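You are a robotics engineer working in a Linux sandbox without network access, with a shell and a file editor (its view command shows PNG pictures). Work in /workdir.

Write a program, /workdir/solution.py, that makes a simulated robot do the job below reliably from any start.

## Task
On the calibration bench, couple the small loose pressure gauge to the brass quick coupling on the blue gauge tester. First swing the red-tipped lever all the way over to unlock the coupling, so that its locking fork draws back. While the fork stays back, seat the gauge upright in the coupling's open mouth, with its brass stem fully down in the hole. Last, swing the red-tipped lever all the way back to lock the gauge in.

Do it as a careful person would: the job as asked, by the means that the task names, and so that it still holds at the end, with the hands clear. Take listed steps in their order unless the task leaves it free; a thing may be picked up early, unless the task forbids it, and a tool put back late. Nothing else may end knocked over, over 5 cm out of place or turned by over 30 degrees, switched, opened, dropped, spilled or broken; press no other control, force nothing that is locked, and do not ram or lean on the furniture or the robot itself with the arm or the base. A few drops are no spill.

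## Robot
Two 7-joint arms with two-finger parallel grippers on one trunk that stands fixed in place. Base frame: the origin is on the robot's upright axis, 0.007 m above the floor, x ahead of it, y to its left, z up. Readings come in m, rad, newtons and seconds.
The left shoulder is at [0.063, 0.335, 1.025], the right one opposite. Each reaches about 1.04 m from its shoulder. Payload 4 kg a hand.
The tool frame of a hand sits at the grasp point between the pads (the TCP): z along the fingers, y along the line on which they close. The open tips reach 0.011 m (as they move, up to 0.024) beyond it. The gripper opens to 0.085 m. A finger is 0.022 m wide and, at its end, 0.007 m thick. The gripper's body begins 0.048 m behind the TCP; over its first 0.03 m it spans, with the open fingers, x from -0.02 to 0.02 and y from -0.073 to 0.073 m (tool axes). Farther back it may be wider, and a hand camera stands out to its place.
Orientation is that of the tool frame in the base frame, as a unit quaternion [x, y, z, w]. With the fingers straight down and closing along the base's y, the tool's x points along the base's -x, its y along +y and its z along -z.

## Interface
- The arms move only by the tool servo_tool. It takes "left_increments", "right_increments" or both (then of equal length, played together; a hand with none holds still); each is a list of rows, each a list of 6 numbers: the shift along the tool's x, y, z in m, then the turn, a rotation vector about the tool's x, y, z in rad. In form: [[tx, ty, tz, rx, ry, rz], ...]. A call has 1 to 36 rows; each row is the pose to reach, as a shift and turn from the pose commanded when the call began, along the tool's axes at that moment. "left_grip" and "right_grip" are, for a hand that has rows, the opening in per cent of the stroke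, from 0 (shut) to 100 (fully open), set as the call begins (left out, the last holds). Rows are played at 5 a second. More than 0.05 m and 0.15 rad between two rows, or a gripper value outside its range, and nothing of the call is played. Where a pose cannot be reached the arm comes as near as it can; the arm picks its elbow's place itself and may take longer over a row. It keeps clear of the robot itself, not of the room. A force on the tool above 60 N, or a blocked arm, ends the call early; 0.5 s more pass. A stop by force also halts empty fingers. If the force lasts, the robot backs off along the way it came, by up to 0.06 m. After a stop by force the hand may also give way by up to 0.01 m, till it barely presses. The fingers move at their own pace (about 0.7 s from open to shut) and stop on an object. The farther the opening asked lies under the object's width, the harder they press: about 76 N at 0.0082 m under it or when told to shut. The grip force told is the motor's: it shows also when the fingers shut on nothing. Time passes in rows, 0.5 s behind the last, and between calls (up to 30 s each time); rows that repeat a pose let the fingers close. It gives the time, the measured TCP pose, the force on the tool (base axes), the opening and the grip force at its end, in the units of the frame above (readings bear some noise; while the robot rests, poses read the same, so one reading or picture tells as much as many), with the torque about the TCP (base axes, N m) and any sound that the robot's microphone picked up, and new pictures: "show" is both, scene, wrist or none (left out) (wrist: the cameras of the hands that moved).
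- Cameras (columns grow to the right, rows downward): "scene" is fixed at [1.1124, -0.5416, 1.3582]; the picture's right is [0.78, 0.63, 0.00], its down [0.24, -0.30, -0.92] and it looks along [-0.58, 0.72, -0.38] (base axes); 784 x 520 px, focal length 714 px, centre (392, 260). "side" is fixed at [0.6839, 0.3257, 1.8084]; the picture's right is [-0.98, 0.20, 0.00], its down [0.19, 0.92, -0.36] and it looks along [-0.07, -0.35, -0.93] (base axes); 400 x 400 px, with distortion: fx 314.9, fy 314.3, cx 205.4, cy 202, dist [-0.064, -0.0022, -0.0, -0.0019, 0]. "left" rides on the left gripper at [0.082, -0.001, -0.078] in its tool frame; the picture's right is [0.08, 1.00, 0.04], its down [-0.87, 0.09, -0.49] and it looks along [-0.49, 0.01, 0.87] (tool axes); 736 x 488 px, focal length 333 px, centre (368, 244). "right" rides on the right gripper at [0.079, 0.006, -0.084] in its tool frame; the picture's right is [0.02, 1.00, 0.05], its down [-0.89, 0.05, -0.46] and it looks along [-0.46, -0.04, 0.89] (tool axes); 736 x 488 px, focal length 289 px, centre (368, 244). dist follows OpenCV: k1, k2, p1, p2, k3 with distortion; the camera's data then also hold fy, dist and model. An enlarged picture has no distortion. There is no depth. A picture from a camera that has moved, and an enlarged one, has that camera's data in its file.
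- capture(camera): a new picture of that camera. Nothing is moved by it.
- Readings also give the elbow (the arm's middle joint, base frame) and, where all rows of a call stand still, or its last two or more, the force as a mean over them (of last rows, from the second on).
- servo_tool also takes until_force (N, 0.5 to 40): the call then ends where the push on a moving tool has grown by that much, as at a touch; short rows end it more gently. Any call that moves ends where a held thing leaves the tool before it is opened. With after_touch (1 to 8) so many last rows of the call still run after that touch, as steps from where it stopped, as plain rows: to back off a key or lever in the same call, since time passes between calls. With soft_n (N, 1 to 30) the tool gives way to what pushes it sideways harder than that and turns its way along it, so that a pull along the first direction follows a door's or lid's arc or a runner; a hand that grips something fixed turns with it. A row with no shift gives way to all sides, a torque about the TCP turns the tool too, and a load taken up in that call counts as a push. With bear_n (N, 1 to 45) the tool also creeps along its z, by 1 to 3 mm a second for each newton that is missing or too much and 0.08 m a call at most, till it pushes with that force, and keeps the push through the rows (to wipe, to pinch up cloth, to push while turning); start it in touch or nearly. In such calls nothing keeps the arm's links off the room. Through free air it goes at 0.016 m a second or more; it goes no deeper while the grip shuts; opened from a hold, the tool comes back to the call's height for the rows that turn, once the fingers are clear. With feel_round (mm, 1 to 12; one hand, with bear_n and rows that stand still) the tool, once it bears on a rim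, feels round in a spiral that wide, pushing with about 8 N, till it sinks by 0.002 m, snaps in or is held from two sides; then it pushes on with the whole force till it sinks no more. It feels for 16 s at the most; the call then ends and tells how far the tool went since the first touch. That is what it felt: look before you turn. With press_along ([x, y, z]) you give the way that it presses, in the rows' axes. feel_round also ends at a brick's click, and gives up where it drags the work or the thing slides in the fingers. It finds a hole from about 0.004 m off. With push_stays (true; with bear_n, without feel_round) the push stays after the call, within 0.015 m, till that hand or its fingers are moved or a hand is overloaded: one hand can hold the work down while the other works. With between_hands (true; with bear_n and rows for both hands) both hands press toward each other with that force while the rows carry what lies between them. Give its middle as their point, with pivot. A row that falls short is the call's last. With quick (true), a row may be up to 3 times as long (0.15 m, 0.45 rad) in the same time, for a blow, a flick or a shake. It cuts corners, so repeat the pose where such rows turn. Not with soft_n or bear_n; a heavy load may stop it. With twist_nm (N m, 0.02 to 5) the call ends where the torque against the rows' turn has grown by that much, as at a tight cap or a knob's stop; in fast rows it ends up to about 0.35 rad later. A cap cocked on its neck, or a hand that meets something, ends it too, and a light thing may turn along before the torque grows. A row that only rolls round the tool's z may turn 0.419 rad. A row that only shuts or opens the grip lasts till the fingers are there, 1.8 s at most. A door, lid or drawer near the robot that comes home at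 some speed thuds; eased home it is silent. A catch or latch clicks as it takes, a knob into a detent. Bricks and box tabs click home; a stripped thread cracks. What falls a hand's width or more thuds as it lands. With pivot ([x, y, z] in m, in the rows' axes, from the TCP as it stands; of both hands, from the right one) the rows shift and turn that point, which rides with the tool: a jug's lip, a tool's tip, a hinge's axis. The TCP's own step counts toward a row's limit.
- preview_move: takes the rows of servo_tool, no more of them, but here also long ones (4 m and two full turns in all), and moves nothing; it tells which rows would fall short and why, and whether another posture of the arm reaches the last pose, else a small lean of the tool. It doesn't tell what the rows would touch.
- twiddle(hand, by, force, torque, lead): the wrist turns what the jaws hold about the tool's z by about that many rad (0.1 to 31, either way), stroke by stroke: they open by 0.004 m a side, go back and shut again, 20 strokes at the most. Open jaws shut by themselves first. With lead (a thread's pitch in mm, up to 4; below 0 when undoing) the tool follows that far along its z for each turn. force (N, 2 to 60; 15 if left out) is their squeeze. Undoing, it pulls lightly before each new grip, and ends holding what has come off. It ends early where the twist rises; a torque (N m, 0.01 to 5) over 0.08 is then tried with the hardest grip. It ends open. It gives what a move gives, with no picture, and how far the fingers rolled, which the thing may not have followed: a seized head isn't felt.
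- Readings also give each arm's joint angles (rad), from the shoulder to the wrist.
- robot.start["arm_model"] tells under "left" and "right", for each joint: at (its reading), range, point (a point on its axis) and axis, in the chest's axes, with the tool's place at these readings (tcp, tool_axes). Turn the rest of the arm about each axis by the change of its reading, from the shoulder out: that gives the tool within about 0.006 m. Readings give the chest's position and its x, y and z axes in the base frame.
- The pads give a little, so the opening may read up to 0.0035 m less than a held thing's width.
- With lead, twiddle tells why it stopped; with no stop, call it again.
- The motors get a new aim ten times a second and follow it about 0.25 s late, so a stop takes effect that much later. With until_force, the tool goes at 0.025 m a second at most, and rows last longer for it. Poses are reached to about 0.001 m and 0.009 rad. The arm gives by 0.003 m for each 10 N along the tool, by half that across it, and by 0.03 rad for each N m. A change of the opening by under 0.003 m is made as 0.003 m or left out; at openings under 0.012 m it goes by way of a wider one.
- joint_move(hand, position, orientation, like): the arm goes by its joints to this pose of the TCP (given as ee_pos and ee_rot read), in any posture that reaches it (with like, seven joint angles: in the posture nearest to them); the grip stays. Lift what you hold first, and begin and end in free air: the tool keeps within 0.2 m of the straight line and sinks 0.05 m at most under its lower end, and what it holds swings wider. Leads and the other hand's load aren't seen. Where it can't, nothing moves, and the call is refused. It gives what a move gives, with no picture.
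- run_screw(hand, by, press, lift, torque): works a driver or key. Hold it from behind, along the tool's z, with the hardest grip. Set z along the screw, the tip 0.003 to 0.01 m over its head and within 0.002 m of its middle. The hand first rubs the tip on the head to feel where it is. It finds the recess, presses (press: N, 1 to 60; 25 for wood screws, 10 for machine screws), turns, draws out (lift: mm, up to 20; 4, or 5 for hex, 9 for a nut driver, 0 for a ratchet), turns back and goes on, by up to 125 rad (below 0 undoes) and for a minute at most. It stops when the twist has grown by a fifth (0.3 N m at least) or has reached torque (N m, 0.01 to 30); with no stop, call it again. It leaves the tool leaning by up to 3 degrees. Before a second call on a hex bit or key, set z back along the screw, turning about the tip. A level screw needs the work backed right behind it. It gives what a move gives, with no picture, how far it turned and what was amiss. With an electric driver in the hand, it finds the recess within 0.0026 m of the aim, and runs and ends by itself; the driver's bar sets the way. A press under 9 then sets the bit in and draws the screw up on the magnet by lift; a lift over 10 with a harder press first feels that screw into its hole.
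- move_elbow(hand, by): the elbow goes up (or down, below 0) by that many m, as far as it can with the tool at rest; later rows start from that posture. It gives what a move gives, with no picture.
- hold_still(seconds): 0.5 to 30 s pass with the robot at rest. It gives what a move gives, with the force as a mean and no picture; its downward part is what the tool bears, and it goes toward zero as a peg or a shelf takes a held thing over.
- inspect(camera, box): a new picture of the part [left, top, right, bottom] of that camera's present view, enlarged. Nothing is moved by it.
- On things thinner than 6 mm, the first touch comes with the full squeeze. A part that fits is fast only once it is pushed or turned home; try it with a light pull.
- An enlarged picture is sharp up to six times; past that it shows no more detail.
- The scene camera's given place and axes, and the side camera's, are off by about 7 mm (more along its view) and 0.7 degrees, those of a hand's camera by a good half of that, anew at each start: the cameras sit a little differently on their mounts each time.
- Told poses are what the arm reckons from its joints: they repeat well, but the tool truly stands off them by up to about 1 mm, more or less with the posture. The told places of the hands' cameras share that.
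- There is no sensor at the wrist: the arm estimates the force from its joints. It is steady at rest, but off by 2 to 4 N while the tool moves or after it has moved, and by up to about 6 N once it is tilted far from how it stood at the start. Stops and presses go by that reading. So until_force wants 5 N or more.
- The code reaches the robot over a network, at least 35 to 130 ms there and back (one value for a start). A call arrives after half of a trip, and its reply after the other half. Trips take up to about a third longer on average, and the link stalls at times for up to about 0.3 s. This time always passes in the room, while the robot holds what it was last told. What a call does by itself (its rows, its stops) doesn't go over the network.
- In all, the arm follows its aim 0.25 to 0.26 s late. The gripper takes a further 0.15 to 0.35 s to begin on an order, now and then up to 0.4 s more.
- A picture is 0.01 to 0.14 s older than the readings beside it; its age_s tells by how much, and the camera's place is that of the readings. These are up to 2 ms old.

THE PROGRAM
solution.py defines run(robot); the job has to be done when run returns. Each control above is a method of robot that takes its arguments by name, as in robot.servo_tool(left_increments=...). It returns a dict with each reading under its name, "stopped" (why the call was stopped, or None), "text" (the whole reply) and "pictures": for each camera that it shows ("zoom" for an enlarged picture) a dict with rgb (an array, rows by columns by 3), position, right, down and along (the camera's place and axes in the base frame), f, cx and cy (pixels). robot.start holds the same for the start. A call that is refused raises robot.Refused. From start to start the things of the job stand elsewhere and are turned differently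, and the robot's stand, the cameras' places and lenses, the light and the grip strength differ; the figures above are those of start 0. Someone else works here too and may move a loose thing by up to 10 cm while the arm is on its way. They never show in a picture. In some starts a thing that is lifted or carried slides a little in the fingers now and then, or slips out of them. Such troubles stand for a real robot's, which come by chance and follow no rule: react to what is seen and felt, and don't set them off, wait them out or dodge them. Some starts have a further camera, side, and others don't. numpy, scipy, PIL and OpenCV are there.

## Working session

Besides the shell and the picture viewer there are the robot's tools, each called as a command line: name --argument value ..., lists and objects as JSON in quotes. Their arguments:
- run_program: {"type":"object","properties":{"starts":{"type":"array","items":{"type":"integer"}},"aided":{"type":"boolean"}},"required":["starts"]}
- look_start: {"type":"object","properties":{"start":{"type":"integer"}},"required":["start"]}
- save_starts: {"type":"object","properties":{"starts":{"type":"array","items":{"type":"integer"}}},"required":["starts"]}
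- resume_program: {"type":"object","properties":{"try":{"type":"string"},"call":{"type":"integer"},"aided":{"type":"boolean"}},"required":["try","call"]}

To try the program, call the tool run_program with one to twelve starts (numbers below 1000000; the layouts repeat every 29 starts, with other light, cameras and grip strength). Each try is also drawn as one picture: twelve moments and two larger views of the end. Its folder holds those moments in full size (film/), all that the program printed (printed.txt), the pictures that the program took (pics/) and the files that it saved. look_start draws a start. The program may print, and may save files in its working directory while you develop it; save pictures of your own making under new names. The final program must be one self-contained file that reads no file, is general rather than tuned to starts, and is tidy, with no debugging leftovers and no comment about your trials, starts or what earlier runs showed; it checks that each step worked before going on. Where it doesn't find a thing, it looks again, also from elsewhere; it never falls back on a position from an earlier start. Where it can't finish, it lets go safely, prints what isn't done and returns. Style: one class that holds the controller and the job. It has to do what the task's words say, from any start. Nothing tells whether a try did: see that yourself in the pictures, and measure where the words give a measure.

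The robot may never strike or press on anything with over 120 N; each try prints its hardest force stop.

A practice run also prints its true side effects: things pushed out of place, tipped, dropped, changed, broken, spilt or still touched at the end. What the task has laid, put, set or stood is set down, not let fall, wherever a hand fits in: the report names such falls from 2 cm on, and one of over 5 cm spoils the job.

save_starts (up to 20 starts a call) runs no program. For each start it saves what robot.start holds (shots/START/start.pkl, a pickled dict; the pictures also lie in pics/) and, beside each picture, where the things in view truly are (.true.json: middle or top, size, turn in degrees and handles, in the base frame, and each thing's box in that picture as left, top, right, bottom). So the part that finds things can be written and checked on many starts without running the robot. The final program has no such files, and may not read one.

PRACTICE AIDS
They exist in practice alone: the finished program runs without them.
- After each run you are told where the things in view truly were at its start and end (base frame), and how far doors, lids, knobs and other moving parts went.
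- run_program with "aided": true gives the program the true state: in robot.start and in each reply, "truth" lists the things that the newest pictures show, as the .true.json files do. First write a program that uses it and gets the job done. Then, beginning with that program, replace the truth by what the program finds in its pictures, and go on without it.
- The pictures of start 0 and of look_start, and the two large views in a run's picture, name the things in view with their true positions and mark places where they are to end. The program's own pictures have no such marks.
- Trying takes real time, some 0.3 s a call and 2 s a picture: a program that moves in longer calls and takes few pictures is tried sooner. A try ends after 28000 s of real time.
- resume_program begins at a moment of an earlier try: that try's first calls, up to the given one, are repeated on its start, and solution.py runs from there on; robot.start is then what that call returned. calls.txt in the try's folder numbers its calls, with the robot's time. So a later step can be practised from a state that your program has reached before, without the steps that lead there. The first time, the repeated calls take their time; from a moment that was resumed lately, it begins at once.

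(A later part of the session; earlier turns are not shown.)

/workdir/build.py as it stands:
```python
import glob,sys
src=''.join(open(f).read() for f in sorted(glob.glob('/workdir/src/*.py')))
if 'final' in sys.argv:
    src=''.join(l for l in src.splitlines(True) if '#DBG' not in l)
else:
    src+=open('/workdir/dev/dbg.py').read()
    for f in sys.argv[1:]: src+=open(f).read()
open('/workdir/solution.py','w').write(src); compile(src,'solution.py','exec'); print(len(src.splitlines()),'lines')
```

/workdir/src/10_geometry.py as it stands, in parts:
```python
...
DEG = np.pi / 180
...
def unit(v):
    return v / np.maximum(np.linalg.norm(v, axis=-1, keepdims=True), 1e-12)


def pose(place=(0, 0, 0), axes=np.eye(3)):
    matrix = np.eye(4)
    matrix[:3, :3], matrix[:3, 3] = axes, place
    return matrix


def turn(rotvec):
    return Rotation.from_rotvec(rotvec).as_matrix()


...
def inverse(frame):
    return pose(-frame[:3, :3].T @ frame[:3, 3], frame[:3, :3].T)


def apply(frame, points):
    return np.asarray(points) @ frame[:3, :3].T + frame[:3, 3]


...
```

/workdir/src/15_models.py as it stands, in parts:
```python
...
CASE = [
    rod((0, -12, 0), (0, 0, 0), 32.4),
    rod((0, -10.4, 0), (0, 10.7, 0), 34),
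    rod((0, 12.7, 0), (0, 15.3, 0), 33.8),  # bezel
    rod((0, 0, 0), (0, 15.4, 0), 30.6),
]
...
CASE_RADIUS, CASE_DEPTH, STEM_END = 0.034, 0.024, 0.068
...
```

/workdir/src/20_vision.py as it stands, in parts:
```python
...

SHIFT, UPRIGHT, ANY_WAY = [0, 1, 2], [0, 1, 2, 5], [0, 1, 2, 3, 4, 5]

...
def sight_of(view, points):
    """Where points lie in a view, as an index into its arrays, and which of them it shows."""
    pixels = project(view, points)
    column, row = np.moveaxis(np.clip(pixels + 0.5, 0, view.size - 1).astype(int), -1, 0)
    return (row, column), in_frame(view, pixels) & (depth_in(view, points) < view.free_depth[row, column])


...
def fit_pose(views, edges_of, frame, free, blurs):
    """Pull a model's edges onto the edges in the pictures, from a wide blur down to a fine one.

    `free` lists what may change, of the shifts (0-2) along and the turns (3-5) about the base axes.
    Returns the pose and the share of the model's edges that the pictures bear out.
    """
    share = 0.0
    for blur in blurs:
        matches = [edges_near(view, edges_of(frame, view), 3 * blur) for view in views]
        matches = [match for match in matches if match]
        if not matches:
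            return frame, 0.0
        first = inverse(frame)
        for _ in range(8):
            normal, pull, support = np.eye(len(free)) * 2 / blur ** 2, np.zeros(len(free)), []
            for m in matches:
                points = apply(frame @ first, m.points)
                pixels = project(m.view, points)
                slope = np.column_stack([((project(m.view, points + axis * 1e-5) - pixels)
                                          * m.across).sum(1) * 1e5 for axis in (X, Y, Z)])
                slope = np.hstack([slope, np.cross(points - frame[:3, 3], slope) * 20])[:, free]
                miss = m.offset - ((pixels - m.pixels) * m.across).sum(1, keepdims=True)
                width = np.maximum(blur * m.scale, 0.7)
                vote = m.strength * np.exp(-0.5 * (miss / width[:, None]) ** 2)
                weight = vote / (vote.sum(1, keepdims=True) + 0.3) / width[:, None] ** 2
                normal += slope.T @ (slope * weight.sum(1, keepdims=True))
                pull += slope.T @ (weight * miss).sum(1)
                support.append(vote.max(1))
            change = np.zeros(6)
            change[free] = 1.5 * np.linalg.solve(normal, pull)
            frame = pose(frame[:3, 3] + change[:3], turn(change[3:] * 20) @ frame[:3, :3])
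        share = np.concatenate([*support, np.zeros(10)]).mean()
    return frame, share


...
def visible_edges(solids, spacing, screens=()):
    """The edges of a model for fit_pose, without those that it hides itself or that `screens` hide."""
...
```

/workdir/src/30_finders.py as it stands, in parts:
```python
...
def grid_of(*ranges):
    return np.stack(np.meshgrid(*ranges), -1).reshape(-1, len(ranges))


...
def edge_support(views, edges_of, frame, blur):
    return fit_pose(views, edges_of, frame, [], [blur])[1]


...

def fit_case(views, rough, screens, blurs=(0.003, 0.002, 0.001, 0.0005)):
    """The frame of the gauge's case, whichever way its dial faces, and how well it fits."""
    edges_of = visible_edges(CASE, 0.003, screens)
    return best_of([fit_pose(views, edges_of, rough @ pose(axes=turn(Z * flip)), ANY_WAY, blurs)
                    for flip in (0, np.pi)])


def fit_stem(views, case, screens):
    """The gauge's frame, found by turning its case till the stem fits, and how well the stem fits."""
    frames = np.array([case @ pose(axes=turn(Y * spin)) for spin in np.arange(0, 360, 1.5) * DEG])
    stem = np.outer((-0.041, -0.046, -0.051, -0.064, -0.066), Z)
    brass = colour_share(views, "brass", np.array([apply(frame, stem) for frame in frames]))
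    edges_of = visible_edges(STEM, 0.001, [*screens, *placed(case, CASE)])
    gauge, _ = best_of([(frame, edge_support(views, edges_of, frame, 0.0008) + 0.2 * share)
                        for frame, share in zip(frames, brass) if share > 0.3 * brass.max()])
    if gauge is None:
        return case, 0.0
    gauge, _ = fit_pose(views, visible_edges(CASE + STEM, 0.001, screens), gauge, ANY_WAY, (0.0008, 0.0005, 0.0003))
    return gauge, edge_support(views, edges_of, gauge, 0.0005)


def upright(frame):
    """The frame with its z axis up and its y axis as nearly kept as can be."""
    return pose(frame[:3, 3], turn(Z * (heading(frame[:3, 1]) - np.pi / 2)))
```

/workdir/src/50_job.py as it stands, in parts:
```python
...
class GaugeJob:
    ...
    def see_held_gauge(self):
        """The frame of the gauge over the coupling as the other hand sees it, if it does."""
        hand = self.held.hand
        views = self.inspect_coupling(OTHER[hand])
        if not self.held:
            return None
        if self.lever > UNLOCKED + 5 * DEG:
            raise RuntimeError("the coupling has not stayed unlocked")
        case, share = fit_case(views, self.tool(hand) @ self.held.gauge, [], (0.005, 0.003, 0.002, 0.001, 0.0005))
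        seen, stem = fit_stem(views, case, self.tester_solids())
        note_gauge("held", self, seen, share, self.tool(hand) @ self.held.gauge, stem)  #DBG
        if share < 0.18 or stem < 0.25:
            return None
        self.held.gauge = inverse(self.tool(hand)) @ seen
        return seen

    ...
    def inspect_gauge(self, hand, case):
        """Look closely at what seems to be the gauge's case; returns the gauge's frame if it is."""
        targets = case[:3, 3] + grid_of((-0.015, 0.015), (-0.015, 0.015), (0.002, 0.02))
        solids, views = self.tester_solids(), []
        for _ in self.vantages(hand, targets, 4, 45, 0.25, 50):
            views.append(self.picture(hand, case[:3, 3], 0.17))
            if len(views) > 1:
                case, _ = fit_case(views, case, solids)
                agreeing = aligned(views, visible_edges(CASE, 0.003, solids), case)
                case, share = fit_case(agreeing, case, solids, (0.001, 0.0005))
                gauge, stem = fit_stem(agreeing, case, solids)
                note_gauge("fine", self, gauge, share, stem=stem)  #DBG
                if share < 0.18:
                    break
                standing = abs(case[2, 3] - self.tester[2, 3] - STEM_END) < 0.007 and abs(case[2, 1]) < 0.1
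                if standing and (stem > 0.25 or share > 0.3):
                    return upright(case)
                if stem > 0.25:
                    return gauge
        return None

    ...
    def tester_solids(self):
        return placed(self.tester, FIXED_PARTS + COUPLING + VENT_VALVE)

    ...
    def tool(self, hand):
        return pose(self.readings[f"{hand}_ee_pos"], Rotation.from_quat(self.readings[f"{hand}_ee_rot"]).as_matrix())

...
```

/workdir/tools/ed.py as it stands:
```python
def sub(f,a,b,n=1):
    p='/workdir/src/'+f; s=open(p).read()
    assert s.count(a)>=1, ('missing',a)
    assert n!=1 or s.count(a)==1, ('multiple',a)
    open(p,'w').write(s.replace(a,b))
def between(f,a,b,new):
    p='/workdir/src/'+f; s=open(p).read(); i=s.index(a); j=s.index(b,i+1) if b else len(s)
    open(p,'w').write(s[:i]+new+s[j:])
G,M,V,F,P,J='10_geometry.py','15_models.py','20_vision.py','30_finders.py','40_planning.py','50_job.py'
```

View /workdir/v/m.png

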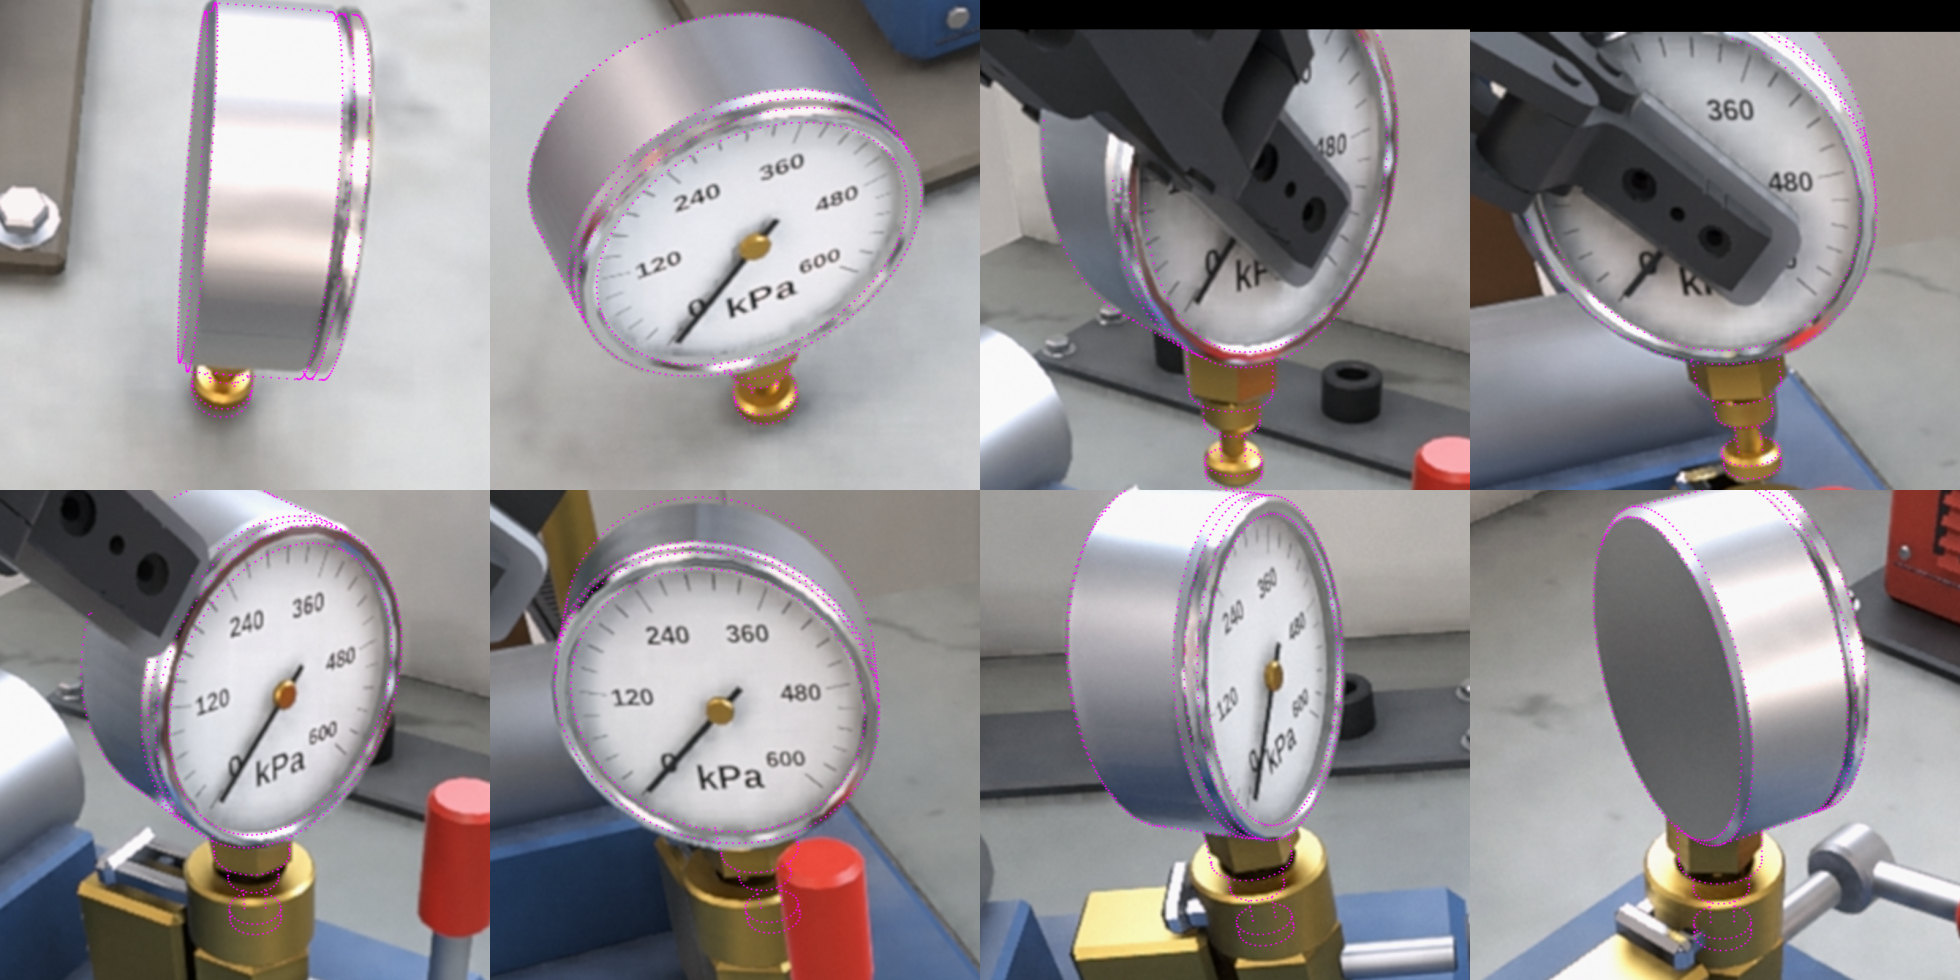

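```bash
cd /workdir/tools && python3 - <<'E'
from ed import *
sub(V,"SHIFT, UPRIGHT, ANY_WAY = [0, 1, 2], [0, 1, 2, 5], [0, 1, 2, 3, 4, 5]","""# Ways in which a fit may move a model: rows of a shift and a turn, in base axes.
ANY_WAY = np.eye(6)
FIXED, SHIFT, UPRIGHT = ANY_WAY[:0], ANY_WAY[:3], ANY_WAY[[0, 1, 2, 5]]""")
sub(V,'''    `free` lists what may change, of the shifts (0-2) along and the turns (3-5) about the base axes.
    Returns the pose and''','''    Returns the pose, moved only in the `free` ways, and''')
sub(V,"* 20])[:, free]","* 20]) @ free.T")
sub(V,'''            change = np.zeros(6)
            change[free] = 1.5 * np.linalg.solve(normal, pull)
''','''            change = 1.5 * np.linalg.solve(normal, pull) @ free
''')
sub(V,"        for _ in range(8):","        for _ in range(8 if len(free) else 1):")
sub(F,"frame, [], [blur]","frame, FIXED, [blur]")
between(F,"def fit_case(","    frames = np.array([case",'''def fit_case(views, rough, screens, blurs=(0.003, 0.002, 0.001, 0.0005)):
    """The frame of the gauge's case, whichever way its dial faces, and how well it fits."""
    edges_of = visible_edges(CASE, 0.003, screens)
    fits = [fit_pose(views, edges_of, rough @ pose(axes=turn(Z * flip)), ANY_WAY, blurs) for flip in (0, np.pi)]
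    return max(fits, key=lambda fit: fit[1] + dial_evidence(views, fit[0]))


def dial_evidence(views, case):
    """Above zero if the views show marks on the dial's side of this case and none on its back."""
    face = np.array([radius * turn(Y * angle) @ X
                     for radius, angle in grid_of(np.arange(0.008, 0.025, 0.002), np.arange(0, 360, 12) * DEG)])
    evidence = 0.0
    for view in views:
        facing = unit(apply(inverse(case), view.eye))[1]
        where, shown = sight_of(view, apply(case, face + Y * np.sign(facing) * CASE_DEPTH / 2))
        marked = np.hypot(*(np.linalg.norm(slope[where], axis=1) for slope in view.slopes)) > 6
        if abs(facing) > 0.25 and shown.any():
            evidence += facing * (min(marked[shown].mean(), 0.3) - 0.15)
    return evidence / len(views)


def fit_stem(views, case, screens, free=ANY_WAY):
    """The gauge's frame, found by turning its case till the stem fits, and how well the stem fits."""
''')
sub(F,"gauge, ANY_WAY, (0.0008","gauge, free, (0.0008")
sub(J,'''        case, share = fit_case(views, self.tool(hand) @ self.held.gauge, [], (0.005, 0.003, 0.002, 0.001, 0.0005))
        seen, stem = fit_stem(views, case, self.tester_solids())
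''','''        case = self.tool(hand) @ self.held.gauge
        pivots = [self.tool(hand)[:3, 1]] + [case[:3, 1]] * (self.held.grip.width > CASE_DEPTH)
        slips = np.vstack([SHIFT, *(np.r_[0, 0, 0, axis] for axis in pivots)])
        case, share = fit_pose(views, visible_edges(CASE, 0.002), case, slips, (0.005, 0.003, 0.002, 0.001, 0.0005))
        seen, stem = fit_stem(views, case, self.tester_solids(), slips)
''')
sub(J,"stem < 0.25","stem < 0.18")
sub(J,"stem > 0.25","stem > 0.2",2)
E
cd ..; python3 build.py
cat > tools/n.sh <<'E'
#!/bin/bash
# brief notes of runs
for d in /workdir/runs/$1*; do echo "== $(basename $d)"; grep -v -E "${2:-  arm|vantage|  feel|calib|STEP}" $d/notes.txt | cut -c1-${3:-190}; done
E
chmod +x tools/n.sh
```

```text
1445 lines
```

run_program --starts '[0,17,22]' --aided true

```text
start 0: the program ran to its end; ended at 412 s after 184 calls; force stops 0; side effects: none; picture: runs/013_start0/film.png
truly, at the start (base frame, m): gauge comparator port lock middle [0.878, -0.002, 0.934], turned to 80.0 degrees (shut 0.0, open 80.0); pressure gauge middle [0.693, -0.002, 0.894], turned -176.0 degrees; gauge comparator test port top [0.909, 0.055, 0.943], turned -89.0 degrees; gauge comparator screw pump middle [0.652, 0.148, 0.985], turned to -0.0 degrees (shut 0.0, open 3600.0); temperature probe middle [0.769, -0.213, 0.921], turned -43.0 degrees; temperature probe middle [0.732, -0.338, 0.921], turned -110.0 degrees
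truly, at the end (base frame, m): gauge comparator port lock middle [0.878, -0.002, 0.935], turned to 77.5 degrees (shut 0.0, open 80.0); pressure gauge middle [0.909, 0.054, 0.994], turned 162.0 degrees; gauge comparator test port top [0.909, 0.055, 0.943], turned -89.0 degrees; temperature probe middle [0.732, -0.338, 0.921], turned -110.0 degrees; temperature probe middle [0.75, -0.454, 0.921], turned -111.0 degrees
truly, parts that move: gauge comparator port lock turns from 0 (shut) to 80 (open) degrees: 80 at the start, -0 to 80 on the way, 77.5 at the end; gauge comparator screw pump turns from 0 (shut) to 3600 (open) degrees: -0 at the start, -0 to -0 on the way, -0 at the end; dry block calibrator power switch turns from 0 (shut) to 56 (open) degrees: -0 at the start, -0 to -0 on the way, -0 at the end; dry block calibrator heat knob turns from 0 (shut) to 120 (open) degrees: 0 at the start, 0 to 0 on the way, 0 at the end; gauge comparator locking fork slides from 0 (shut) to 18 (open) mm: 18 at the start, -0 to 18 on the way, 17.4 at the end; calibration bench gauges drawer slides from 0 (shut) to 326 (open) mm: 60 at the start, 60 to 60 on the way, 60 at the end; gauge comparator vent valve turns from 0 (shut) to 90 (open) degrees: 0 at the start, 0 to 0 on the way, 0 at the end; calibration bench sensors drawer slides from 0 (shut) to 326 (open) mm: 0 at the start, 0 to 0 on the way, 0 at the end

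start 17: the program ran to its end; ended at 402 s after 171 calls; force stops 0; side effects: none; picture: runs/013_start17/film.png
truly, at the start (base frame, m): gauge comparator port lock middle [0.775, 0.073, 0.933], turned to 80.0 degrees (shut 0.0, open 80.0); pressure gauge middle [0.686, -0.248, 0.893], turned -75.0 degrees; gauge comparator test port top [0.81, 0.128, 0.942], turned -93.0 degrees; gauge comparator screw pump middle [0.56, 0.239, 0.984], turned to -0.0 degrees (shut 0.0, open 3600.0); temperature probe middle [0.611, -0.224, 0.92], turned -108.0 degrees; temperature probe middle [0.645, -0.152, 0.92], turned -93.0 degrees; temperature probe middle [0.62, -0.314, 0.92], turned -93.0 degrees
truly, at the end (base frame, m): gauge comparator port lock middle [0.775, 0.073, 0.934], turned to 78.1 degrees (shut 0.0, open 80.0); pressure gauge middle [0.81, 0.128, 0.993], turned -13.0 degrees; gauge comparator test port top [0.81, 0.128, 0.942], turned -93.0 degrees; temperature probe middle [0.62, -0.314, 0.92], turned -93.0 degrees; temperature probe middle [0.611, -0.224, 0.92], turned -108.0 degrees; gauge comparator screw pump middle [0.56, 0.239, 0.984], turned to -0.0 degrees (shut 0.0, open 3600.0)
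truly, parts that move: gauge comparator port lock turns from 0 (shut) to 80 (open) degrees: 80 at the start, -0 to 80 on the way, 78.1 at the end; gauge comparator screw pump turns from 0 (shut) to 3600 (open) degrees: -0 at the start, -0 to -0 on the way, -0 at the end; gauge comparator vent valve turns from 0 (shut) to 90 (open) degrees: 0 at the start, 0 to 0 on the way, 0 at the end; dry block calibrator power switch turns from 0 (shut) to 56 (open) degrees: -0 at the start, -0 to -0 on the way, -0 at the end; dry block calibrator heat knob turns from 0 (shut) to 120 (open) degrees: 0 at the start, 0 to 0 on the way, 0 at the end; gauge comparator locking fork slides from 0 (shut) to 18 (open) mm: 18 at the start, 0 to 18 on the way, 17.6 at the end; vibration calibrator power switch turns from 0 (shut) to 56 (open) degrees: -0 at the start, -0 to -0 on the way, -0 at the end; calibration bench sensors drawer slides from 0 (shut) to 326 (open) mm: 0 at the start, 0 to 0 on the way, 0 at the end
solution.py:1420: RuntimeWarning: invalid value encountered in arccos
  a = [tag, share, 'at', apply(inverse(job.tester), G[:3, 3]) * 1000, 'tilt', np.arccos(G[2, 2]) / DEG, 'yaw', heading(G[:3, 0]) / DEG]

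start 22: the program ran to its end; ended at 258 s after 131 calls; force stops 0; side effects: none; picture: runs/013_start22/film.png
truly, at the start (base frame, m): gauge comparator port lock middle [0.59, 0.54, 0.948], turned to 80.0 degrees (shut 0.0, open 80.0); pressure gauge middle [0.59, 0.387, 0.909], turned -136.0 degrees; gauge comparator test port top [0.573, 0.602, 0.958], turned -45.0 degrees; gauge comparator screw pump middle [0.323, 0.491, 1.0], turned to -0.0 degrees (shut 0.0, open 3600.0); temperature probe middle [0.674, 0.264, 0.936], turned -45.0 degrees; temperature probe middle [0.724, 0.215, 0.936], turned -45.0 degrees; gauge comparator locking fork middle [0.564, 0.611, 0.968], slid to 0.018 (shut 0.0, open 0.018); gauge comparator vent valve middle [0.341, 0.667, 0.926], turned to 0.0 degrees (shut 0.0, open 90.0); temperature probe middle [0.774, 0.165, 0.936], turned -45.0 degrees
truly, at the end (base frame, m): gauge comparator port lock middle [0.59, 0.54, 0.95], turned to 77.6 degrees (shut 0.0, open 80.0); pressure gauge middle [0.573, 0.602, 1.009], turned -155.0 degrees; gauge comparator test port top [0.573, 0.602, 0.958], turned -45.0 degrees; gauge comparator screw pump middle [0.323, 0.491, 1.0], turned to -0.0 degrees (shut 0.0, open 3600.0); gauge comparator locking fork middle [0.563, 0.612, 0.968], slid to 0.0175 (shut 0.0, open 0.018); gauge comparator vent valve middle [0.341, 0.667, 0.926], turned to 0.0 degrees (shut 0.0, open 90.0)
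truly, parts that move: gauge comparator port lock turns from 0 (shut) to 80 (open) degrees: 80 at the start, 0 to 80 on the way, 77.6 at the end; gauge comparator screw pump turns from 0 (shut) to 3600 (open) degrees: -0 at the start, -0 to -0 on the way, -0 at the end; gauge comparator locking fork slides from 0 (shut) to 18 (open) mm: 18 at the start, 0 to 18 on the way, 17.5 at the end; gauge comparator vent valve turns from 0 (shut) to 90 (open) degrees: 0 at the start, 0 to 0 on the way, 0 at the end; dry block calibrator power switch turns from 0 (shut) to 56 (open) degrees: -0 at the start, -0 to -0 on the way, -0 at the end; dry block calibrator heat knob turns from 0 (shut) to 120 (open) degrees: 0 at the start, 0 to 0 on the way, 0 at the end; calibration bench gauges drawer slides from 0 (shut) to 326 (open) mm: 0 at the start, 0 to 0 on the way, 0 at the end; calibration bench sensors drawer slides from 0 (shut) to 326 (open) mm: 0 at the start, 0 to 0 on the way, 0 at the end
```

```bash
cd /workdir && tools/n.sh 013
```

```text
== 013_start0
16/8 tester 0.456 [907.8 54.3 843.4] 1.5 err [-1.2 -0.6 0.4] -0.231
35/24 rough 0.449 at [-217.1 -51.4 67.9] tilt 9.1 yaw 4.4 | err [1.8 -0.4 0.5] tilt 0 yaw -176.0
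56/30 fine 0.664 at [-216.8 -50.5 67.3] tilt 0.0163 yaw 4.3 stem 0.51 | err [-0.6 0.2 -0.3] tilt 0 yaw -176.0
66/36 coupling 0.54 [908.7 54.5 842.5] 1.5 err [-0.3 -0.4 -0.5] -0.231 lever 80.0 0.977 true 80.0
66/36 stroke right 80.0 60.0 cost 8.6 (az 1 tilt 60 roll 0)
98/44 last look lever 0.617 [0.5 -0.0 -0.3]
103/46 hold 0.018 76.3 [-1.2 4.4 2.9] [-0.2 0.1 0.2]
112/50 stroke right 60.6 40.4 cost 5.3 (az 1 tilt 71 roll 0)
117/54 last look lever 0.698 [0.8 0.1 -0.3]
122/56 hold 0.018 76.3 [0.3 2.8 4.6] [0.3 0.3 0.7]
132/60 stroke right 41.3 20.7 cost 3.1 (az 11 tilt 80 roll -10)
136/64 last look lever 0.51 [-1.8 -0.2 1.9]
142/66 hold 0.0176 75.2 [-1.2 2.1 1.2] [-0.4 -0.2 -0.4]
152/70 stroke right 21.2 0 cost 1.7 (az 15 tilt 81 roll -5)
156/74 last look lever 0.55 [-1.9 -0.4 0.6]
161/76 hold 0.0173 76.3 [-1.6 2.2 0.7] [-0.2 -0.0 -0.2]
178/89 coupling 0.495 [909.4 54.5 843.0] 1.5 err [0.4 -0.5 0.0] -0.231 lever 2.0 0.953 true 1.3
178/89 pick left 0.024 0 cost 0.407 (az 4 tilt 60 roll 0) seat (az -19 tilt 60 roll -0)
208/96 last look gauge 0.611 [0.1 -0.0 0.4]
213/98 hold 0.0241 76.2 [-1.3 -1.1 3.8] [0.9 0.2 0.8]
228/108 coupling 0.5 [909.7 54.6 842.2] 1.5 err [0.7 -0.4 -0.8] -0.231 lever 2.0 0.953 true 1.3
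228/108 held 0.627 at [-0.4 -0.3 199.6] tilt 3.2 yaw -18.4 off [-0.4 0.0 -2.8] foot [3.5 -1.3 -2.7] stem 0.374 | err [0.3 0.0 -0.2] tilt 3 yaw 162.0
234/110 STOP stopped in row 19 (left hand): the force on the tool changed by as muc [-1.2 -1.7 3.3]
234/110 pressed 0.516 [-1.2 -1.7 3.3] {'name': 'pressure gauge', 'centre': [0.909, 0.054, 0.994], 'size': [0.068, 0.024, 0.102], 'yaw': 162.0, 'tilt': 0, 'foot_top_z': [0.943, 1.045], 't': 1
243/118 coupling 0.413 [910.1 55.7 841.7] 1.5 err [1.1 0.7 -1.3] -0.231 lever 2.0 0.953 true 1.3
243/118 seated 0.618 at [-0.9 -0.6 168.7] tilt 0 yaw -18.3 off [-0.6 0.5 0.2] foot [-0.6 0.5 0.2] | err [0.2 1.1 -0.7] tilt 0 yaw 162.0
243/118 stroke right 2.0 28.0 cost 4.1 (az 16 tilt 62 roll -1)
260/124 last look lever 0.584 [1.2 1.1 -3.2]
265/126 hold 0.0173 75.5 [-2.7 2.9 0.6] [-0.2 0.2 -0.3]
274/130 stroke right 27.1 53.6 cost 3.5 (az 1 tilt 57 roll 0)
287/135 last look lever 0.481 [-2.8 1.5 4.2]
293/137 hold 0.018 76.2 [-0.5 3.8 1.3] [-0.0 0.6 -0.3]
302/141 stroke right 53.0 66.5 cost 3.9 (az 4 tilt 63 roll -13)
324/147 last look lever 0.601 [0.4 1.1 -2.3]
330/149 hold 0.0176 75.9 [-1.9 -0.2 2.3] [-0.8 -0.1 0.3]
339/153 stroke right 65.5 72.8 cost 4.2 (az 1 tilt 66 roll -15)
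354/158 last look lever 0.545 [0.6 1.2 -2.5]
359/160 hold 0.0176 75.9 [-1.4 1.2 1.5] [-0.2 0.2 -0.1]
368/164 stroke right 72.3 80.0 cost 4.2 (az -1 tilt 63 roll -16)
374/168 last look lever 0.548 [0.3 1.3 -2.6]
379/170 hold 0.0176 75.7 [-1.7 1.1 2.1] [-0.3 0.3 -0.2]
397/182 coupling 0.504 [909.6 54.4 843.0] 1.5 err [0.6 -0.6 -0.0] -0.231 lever 77.0 0.977 true 77.5
397/182 seated 0.623 at [-0.7 -0.4 168.3] tilt 0 yaw -18.4 off [-0.8 -0.6 1.1] foot [-0.8 -0.6 1.1] | err [-0.0 0.0 0.3] tilt 0 yaw 162.0
== 013_start17
16/8 tester 0.432 [809.1 128.1 843.8] -2.5 err [-0.9 0.1 1.8] 0.363
38/24 rough 0.444 at [-104.7 -380.4 67.3] tilt 15.1 yaw 106.6 | err [1.3 5.1 1.8] tilt 0 yaw -75.0
58/30 fine 0.636 at [-106.0 -381.6 66.3] tilt 0.0892 yaw 104.7 stem 0.325 | err [0.6 -0.5 0.1] tilt 0 yaw -75.0
67/36 coupling 0.595 [810.3 128.9 841.8] -2.5 err [0.3 0.9 -0.2] 0.363 lever 80.0 0.977 true 80.0
67/36 stroke right 80.0 40.0 cost 4.7 (az -2 tilt 90 roll -0)
92/43 last look lever 0.489 [-0.2 1.3 0.2]
98/45 hold 0.0179 40.9 [0.9 -1.6 3.1] [0.3 0.2 -0.2]
107/49 stroke right 40.8 0 cost 2.7 (az -2 tilt 91 roll 0)
131/55 last look lever 0.505 [-4.1 0.9 3.1]
136/57 hold 0.0177 40.7 [-0.7 0.9 3.9] [0.0 -0.3 -0.2]
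155/70 coupling 0.452 [809.7 128.2 842.2] -2.5 err [-0.3 0.1 0.2] 0.363 lever 2.0 0.953 true 2.1
155/70 pick right 0.068 1.3 cost 11.2 (az 15 tilt 10 roll 0) seat False
176/76 last look gauge 0.61 [0.1 -0.0 -0.0]
182/78 hold 0.0676 40.0 [0.2 -0.6 3.6] [0.2 -0.4 0.9]
184/79 aside 0.581 [-170.0 -180.0 68.0] (az 50 tilt 10 roll -0)
192/82 STOP stopped in row 13 (right hand): the force on the tool changed by as mu [0.6 -1.0 1.1]
220/100 rough 0.489 at [-168.3 -179.4 68.5] tilt 21.1 yaw 142.2 | err [-2.2 6.0 1.9] tilt 0 yaw -40.0
236/106 fine 0.59 at [-169.9 -180.9 68.0] tilt 20.2 yaw 140.0 stem 0.0705 | err [4.5 -3.9 1.3] tilt 0 yaw -40.0
236/106 pick left 0.024 0 cost 0.0476 (az -40 tilt 40 roll -0) seat (az -12 tilt 40 roll -0)
256/112 last look gauge 0.553 [0.0 -0.7 0.6]
262/114 hold 0.0239 40.5 [-0.7 -0.9 0.6] [-1.1 0.3 0.1]
280/124 coupling 0.441 [809.9 128.4 841.7] -2.5 err [-0.1 0.4 -0.3] 0.363 lever 2.0 0.953 true 2.1
280/124 held 0.528 at [0.4 -0.1 202.6] tilt 0.228 yaw 167.4 off [0.9 0.1 -0.4] foot [1.0 0.1 -0.4] stem 0.337 | err [0.2 0.3 0.3] tilt 0 yaw -13.0
286/126 STOP stopped in row 18 (left hand): the force on the tool changed by as muc [-1.2 -2.4 0.1]
286/126 pressed 0.194 [-1.2 -2.4 0.1] {'name': 'pressure gauge', 'centre': [0.81, 0.128, 0.993], 'size': [0.068, 0.024, 0.102], 'yaw': -13.0, 'tilt': 0, 'foot_top_z': [0.942, 1.044], 't': 12
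297/134 coupling 0.374 [809.8 128.4 842.0] -2.5 err [-0.2 0.4 -0.0] 0.363 lever 2.0 0.953 true 2.1
297/134 seated 0.444 at [0.6 1.8 167.8] tilt nan yaw 169.2 off [0.6 1.7 0.1] foot [0.6 1.7 0.1] | err [0.5 2.1 -0.2] tilt 0 yaw -13.0
297/134 stroke right 2.0 41.0 cost 2.9 (az 27 tilt 52 roll -1)
327/141 last look lever 0.549 [0.5 0.7 -1.7]
333/143 hold 0.0177 41.0 [-1.0 0.7 0.3] [-0.1 0.3 0.5]
342/147 stroke right 40.7 80.0 cost 2.6 (az -2 tilt 51 roll -0)
363/153 last look lever 0.635 [1.3 0.8 -0.8]
369/155 hold 0.0179 41.2 [1.4 0.4 0.4] [0.5 0.1 -0.0]
388/169 coupling 0.43 [810.5 128.6 841.3] -2.5 err [0.5 0.6 -0.7] 0.363 lever 80.0 0.953 true 78.1
388/169 seated 0.492 at [0.2 1.1 168.6] tilt nan yaw 169.3 off [0.9 1.3 0.2] foot [0.9 1.3 0.2] | err [0.8 1.7 -0.1] tilt 0 yaw -13.0
== 013_start22
17/8 tester 0.483 [572.3 602.4 858.2] 45.4 err [-0.2 0.7 0.2] -0.00907
36/24 rough 0.405 at [-141.2 -162.9 68.2] tilt 8.3 yaw 44.4 | err [-2.6 -1.2 0.6] tilt 0 yaw -136.0
57/30 fine 0.601 at [-141.7 -163.8 67.0] tilt 2.8 yaw 44.0 stem 0 | err [0.0 0.0 -0.8] tilt 0 yaw -136.0
70/36 coupling 0.529 [571.8 601.9 858.7] 45.4 err [-0.9 0.8 0.7] -0.00907 lever 80.0 0.977 true 80.0
70/36 stroke left 80.0 40.0 cost 5.5 (az 55 tilt 51 roll 19)
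80/41 last look lever 0.497 [0.2 0.5 0.3]
86/43 hold 0.0177 72.9 [-1.4 -1.6 2.3] [0.4 0.1 0.4]
96/47 stroke left 39.2 0 cost 3.1 (az 42 tilt 49 roll 13)
100/51 last look lever 0.691 [-0.6 0.8 -0.9]
106/53 hold 0.0177 72.8 [0.1 -4.3 1.6] [0.8 0.3 0.1]
126/67 coupling 0.581 [572.7 602.0 857.4] 45.4 err [-0.2 0.2 -0.6] -0.00907 lever 1.0 0.93 true 1.0
126/67 pick left 0.024 0 cost 0.485 (az 44 tilt 30 roll -0) seat (az 25 tilt 30 roll 0)
136/72 last look gauge 0.649 [0.8 -0.4 -0.0]
141/74 hold 0.024 72.7 [-2.2 -1.9 1.6] [0.1 0.1 -0.0]
158/85 coupling 0.52 [572.4 601.2 858.6] 45.4 err [-1.0 -0.2 0.6] -0.00907 lever 2.0 0.953 true 1.0
158/85 held 0.635 at [0.7 -0.5 202.0] tilt 0.237 yaw 25.3 off [0.1 -0.5 1.3] foot [0.0 -0.5 1.3] stem 0.338 | err [-0.6 -0.7 0.6] tilt 0 yaw -155.0
164/87 STOP stopped in row 17 (left hand): the force on the tool changed by as muc [0.1 -0.6 3.5]
164/87 pressed -0.643 [0.1 -0.6 3.5] {'name': 'pressure gauge', 'centre': [0.573, 0.602, 1.009], 'size': [0.068, 0.024, 0.102], 'yaw': -155.0, 'tilt': 0, 'foot_top_z': [0.958, 1.06], 't': 87
175/95 coupling 0.487 [572.5 601.7 858.8] 45.4 err [-0.5 0.1 0.8] -0.00907 lever 2.0 0.953 true 1.0
175/95 seated 0.604 at [0.1 0.3 167.3] tilt 0 yaw 25.5 off [-0.0 0.8 -0.5] foot [-0.0 0.8 -0.5] | err [-0.6 -0.0 0.1] tilt 0 yaw -155.0
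175/95 stroke left 2.0 41.0 cost 5.3 (az 73 tilt 22 roll -3)
197/101 last look lever 0.438 [-0.2 0.2 5.4]
203/103 hold 0.018 73.0 [1.0 -1.5 1.3] [-0.1 -0.1 -0.3]
212/107 stroke left 41.9 80.0 cost 4.6 (az 76 tilt 15 roll 43)
230/113 last look lever 0.518 [2.1 -0.5 0.9]
235/115 hold 0.0177 73.2 [0.5 -1.2 3.8] [-0.7 -0.5 0.3]
255/130 coupling 0.389 [572.8 601.7 858.1] 45.4 err [-0.4 -0.1 0.1] -0.00907 lever 77.0 0.977 true 77.6
255/130 seated 0.6 at [-0.1 -0.7 167.6] tilt 8.54e-07 yaw 25.5 off [0.8 -0.1 -0.9] foot [0.8 -0.1 -0.9] | err [0.2 -0.9 -0.3] tilt 0 yaw -155.0
```

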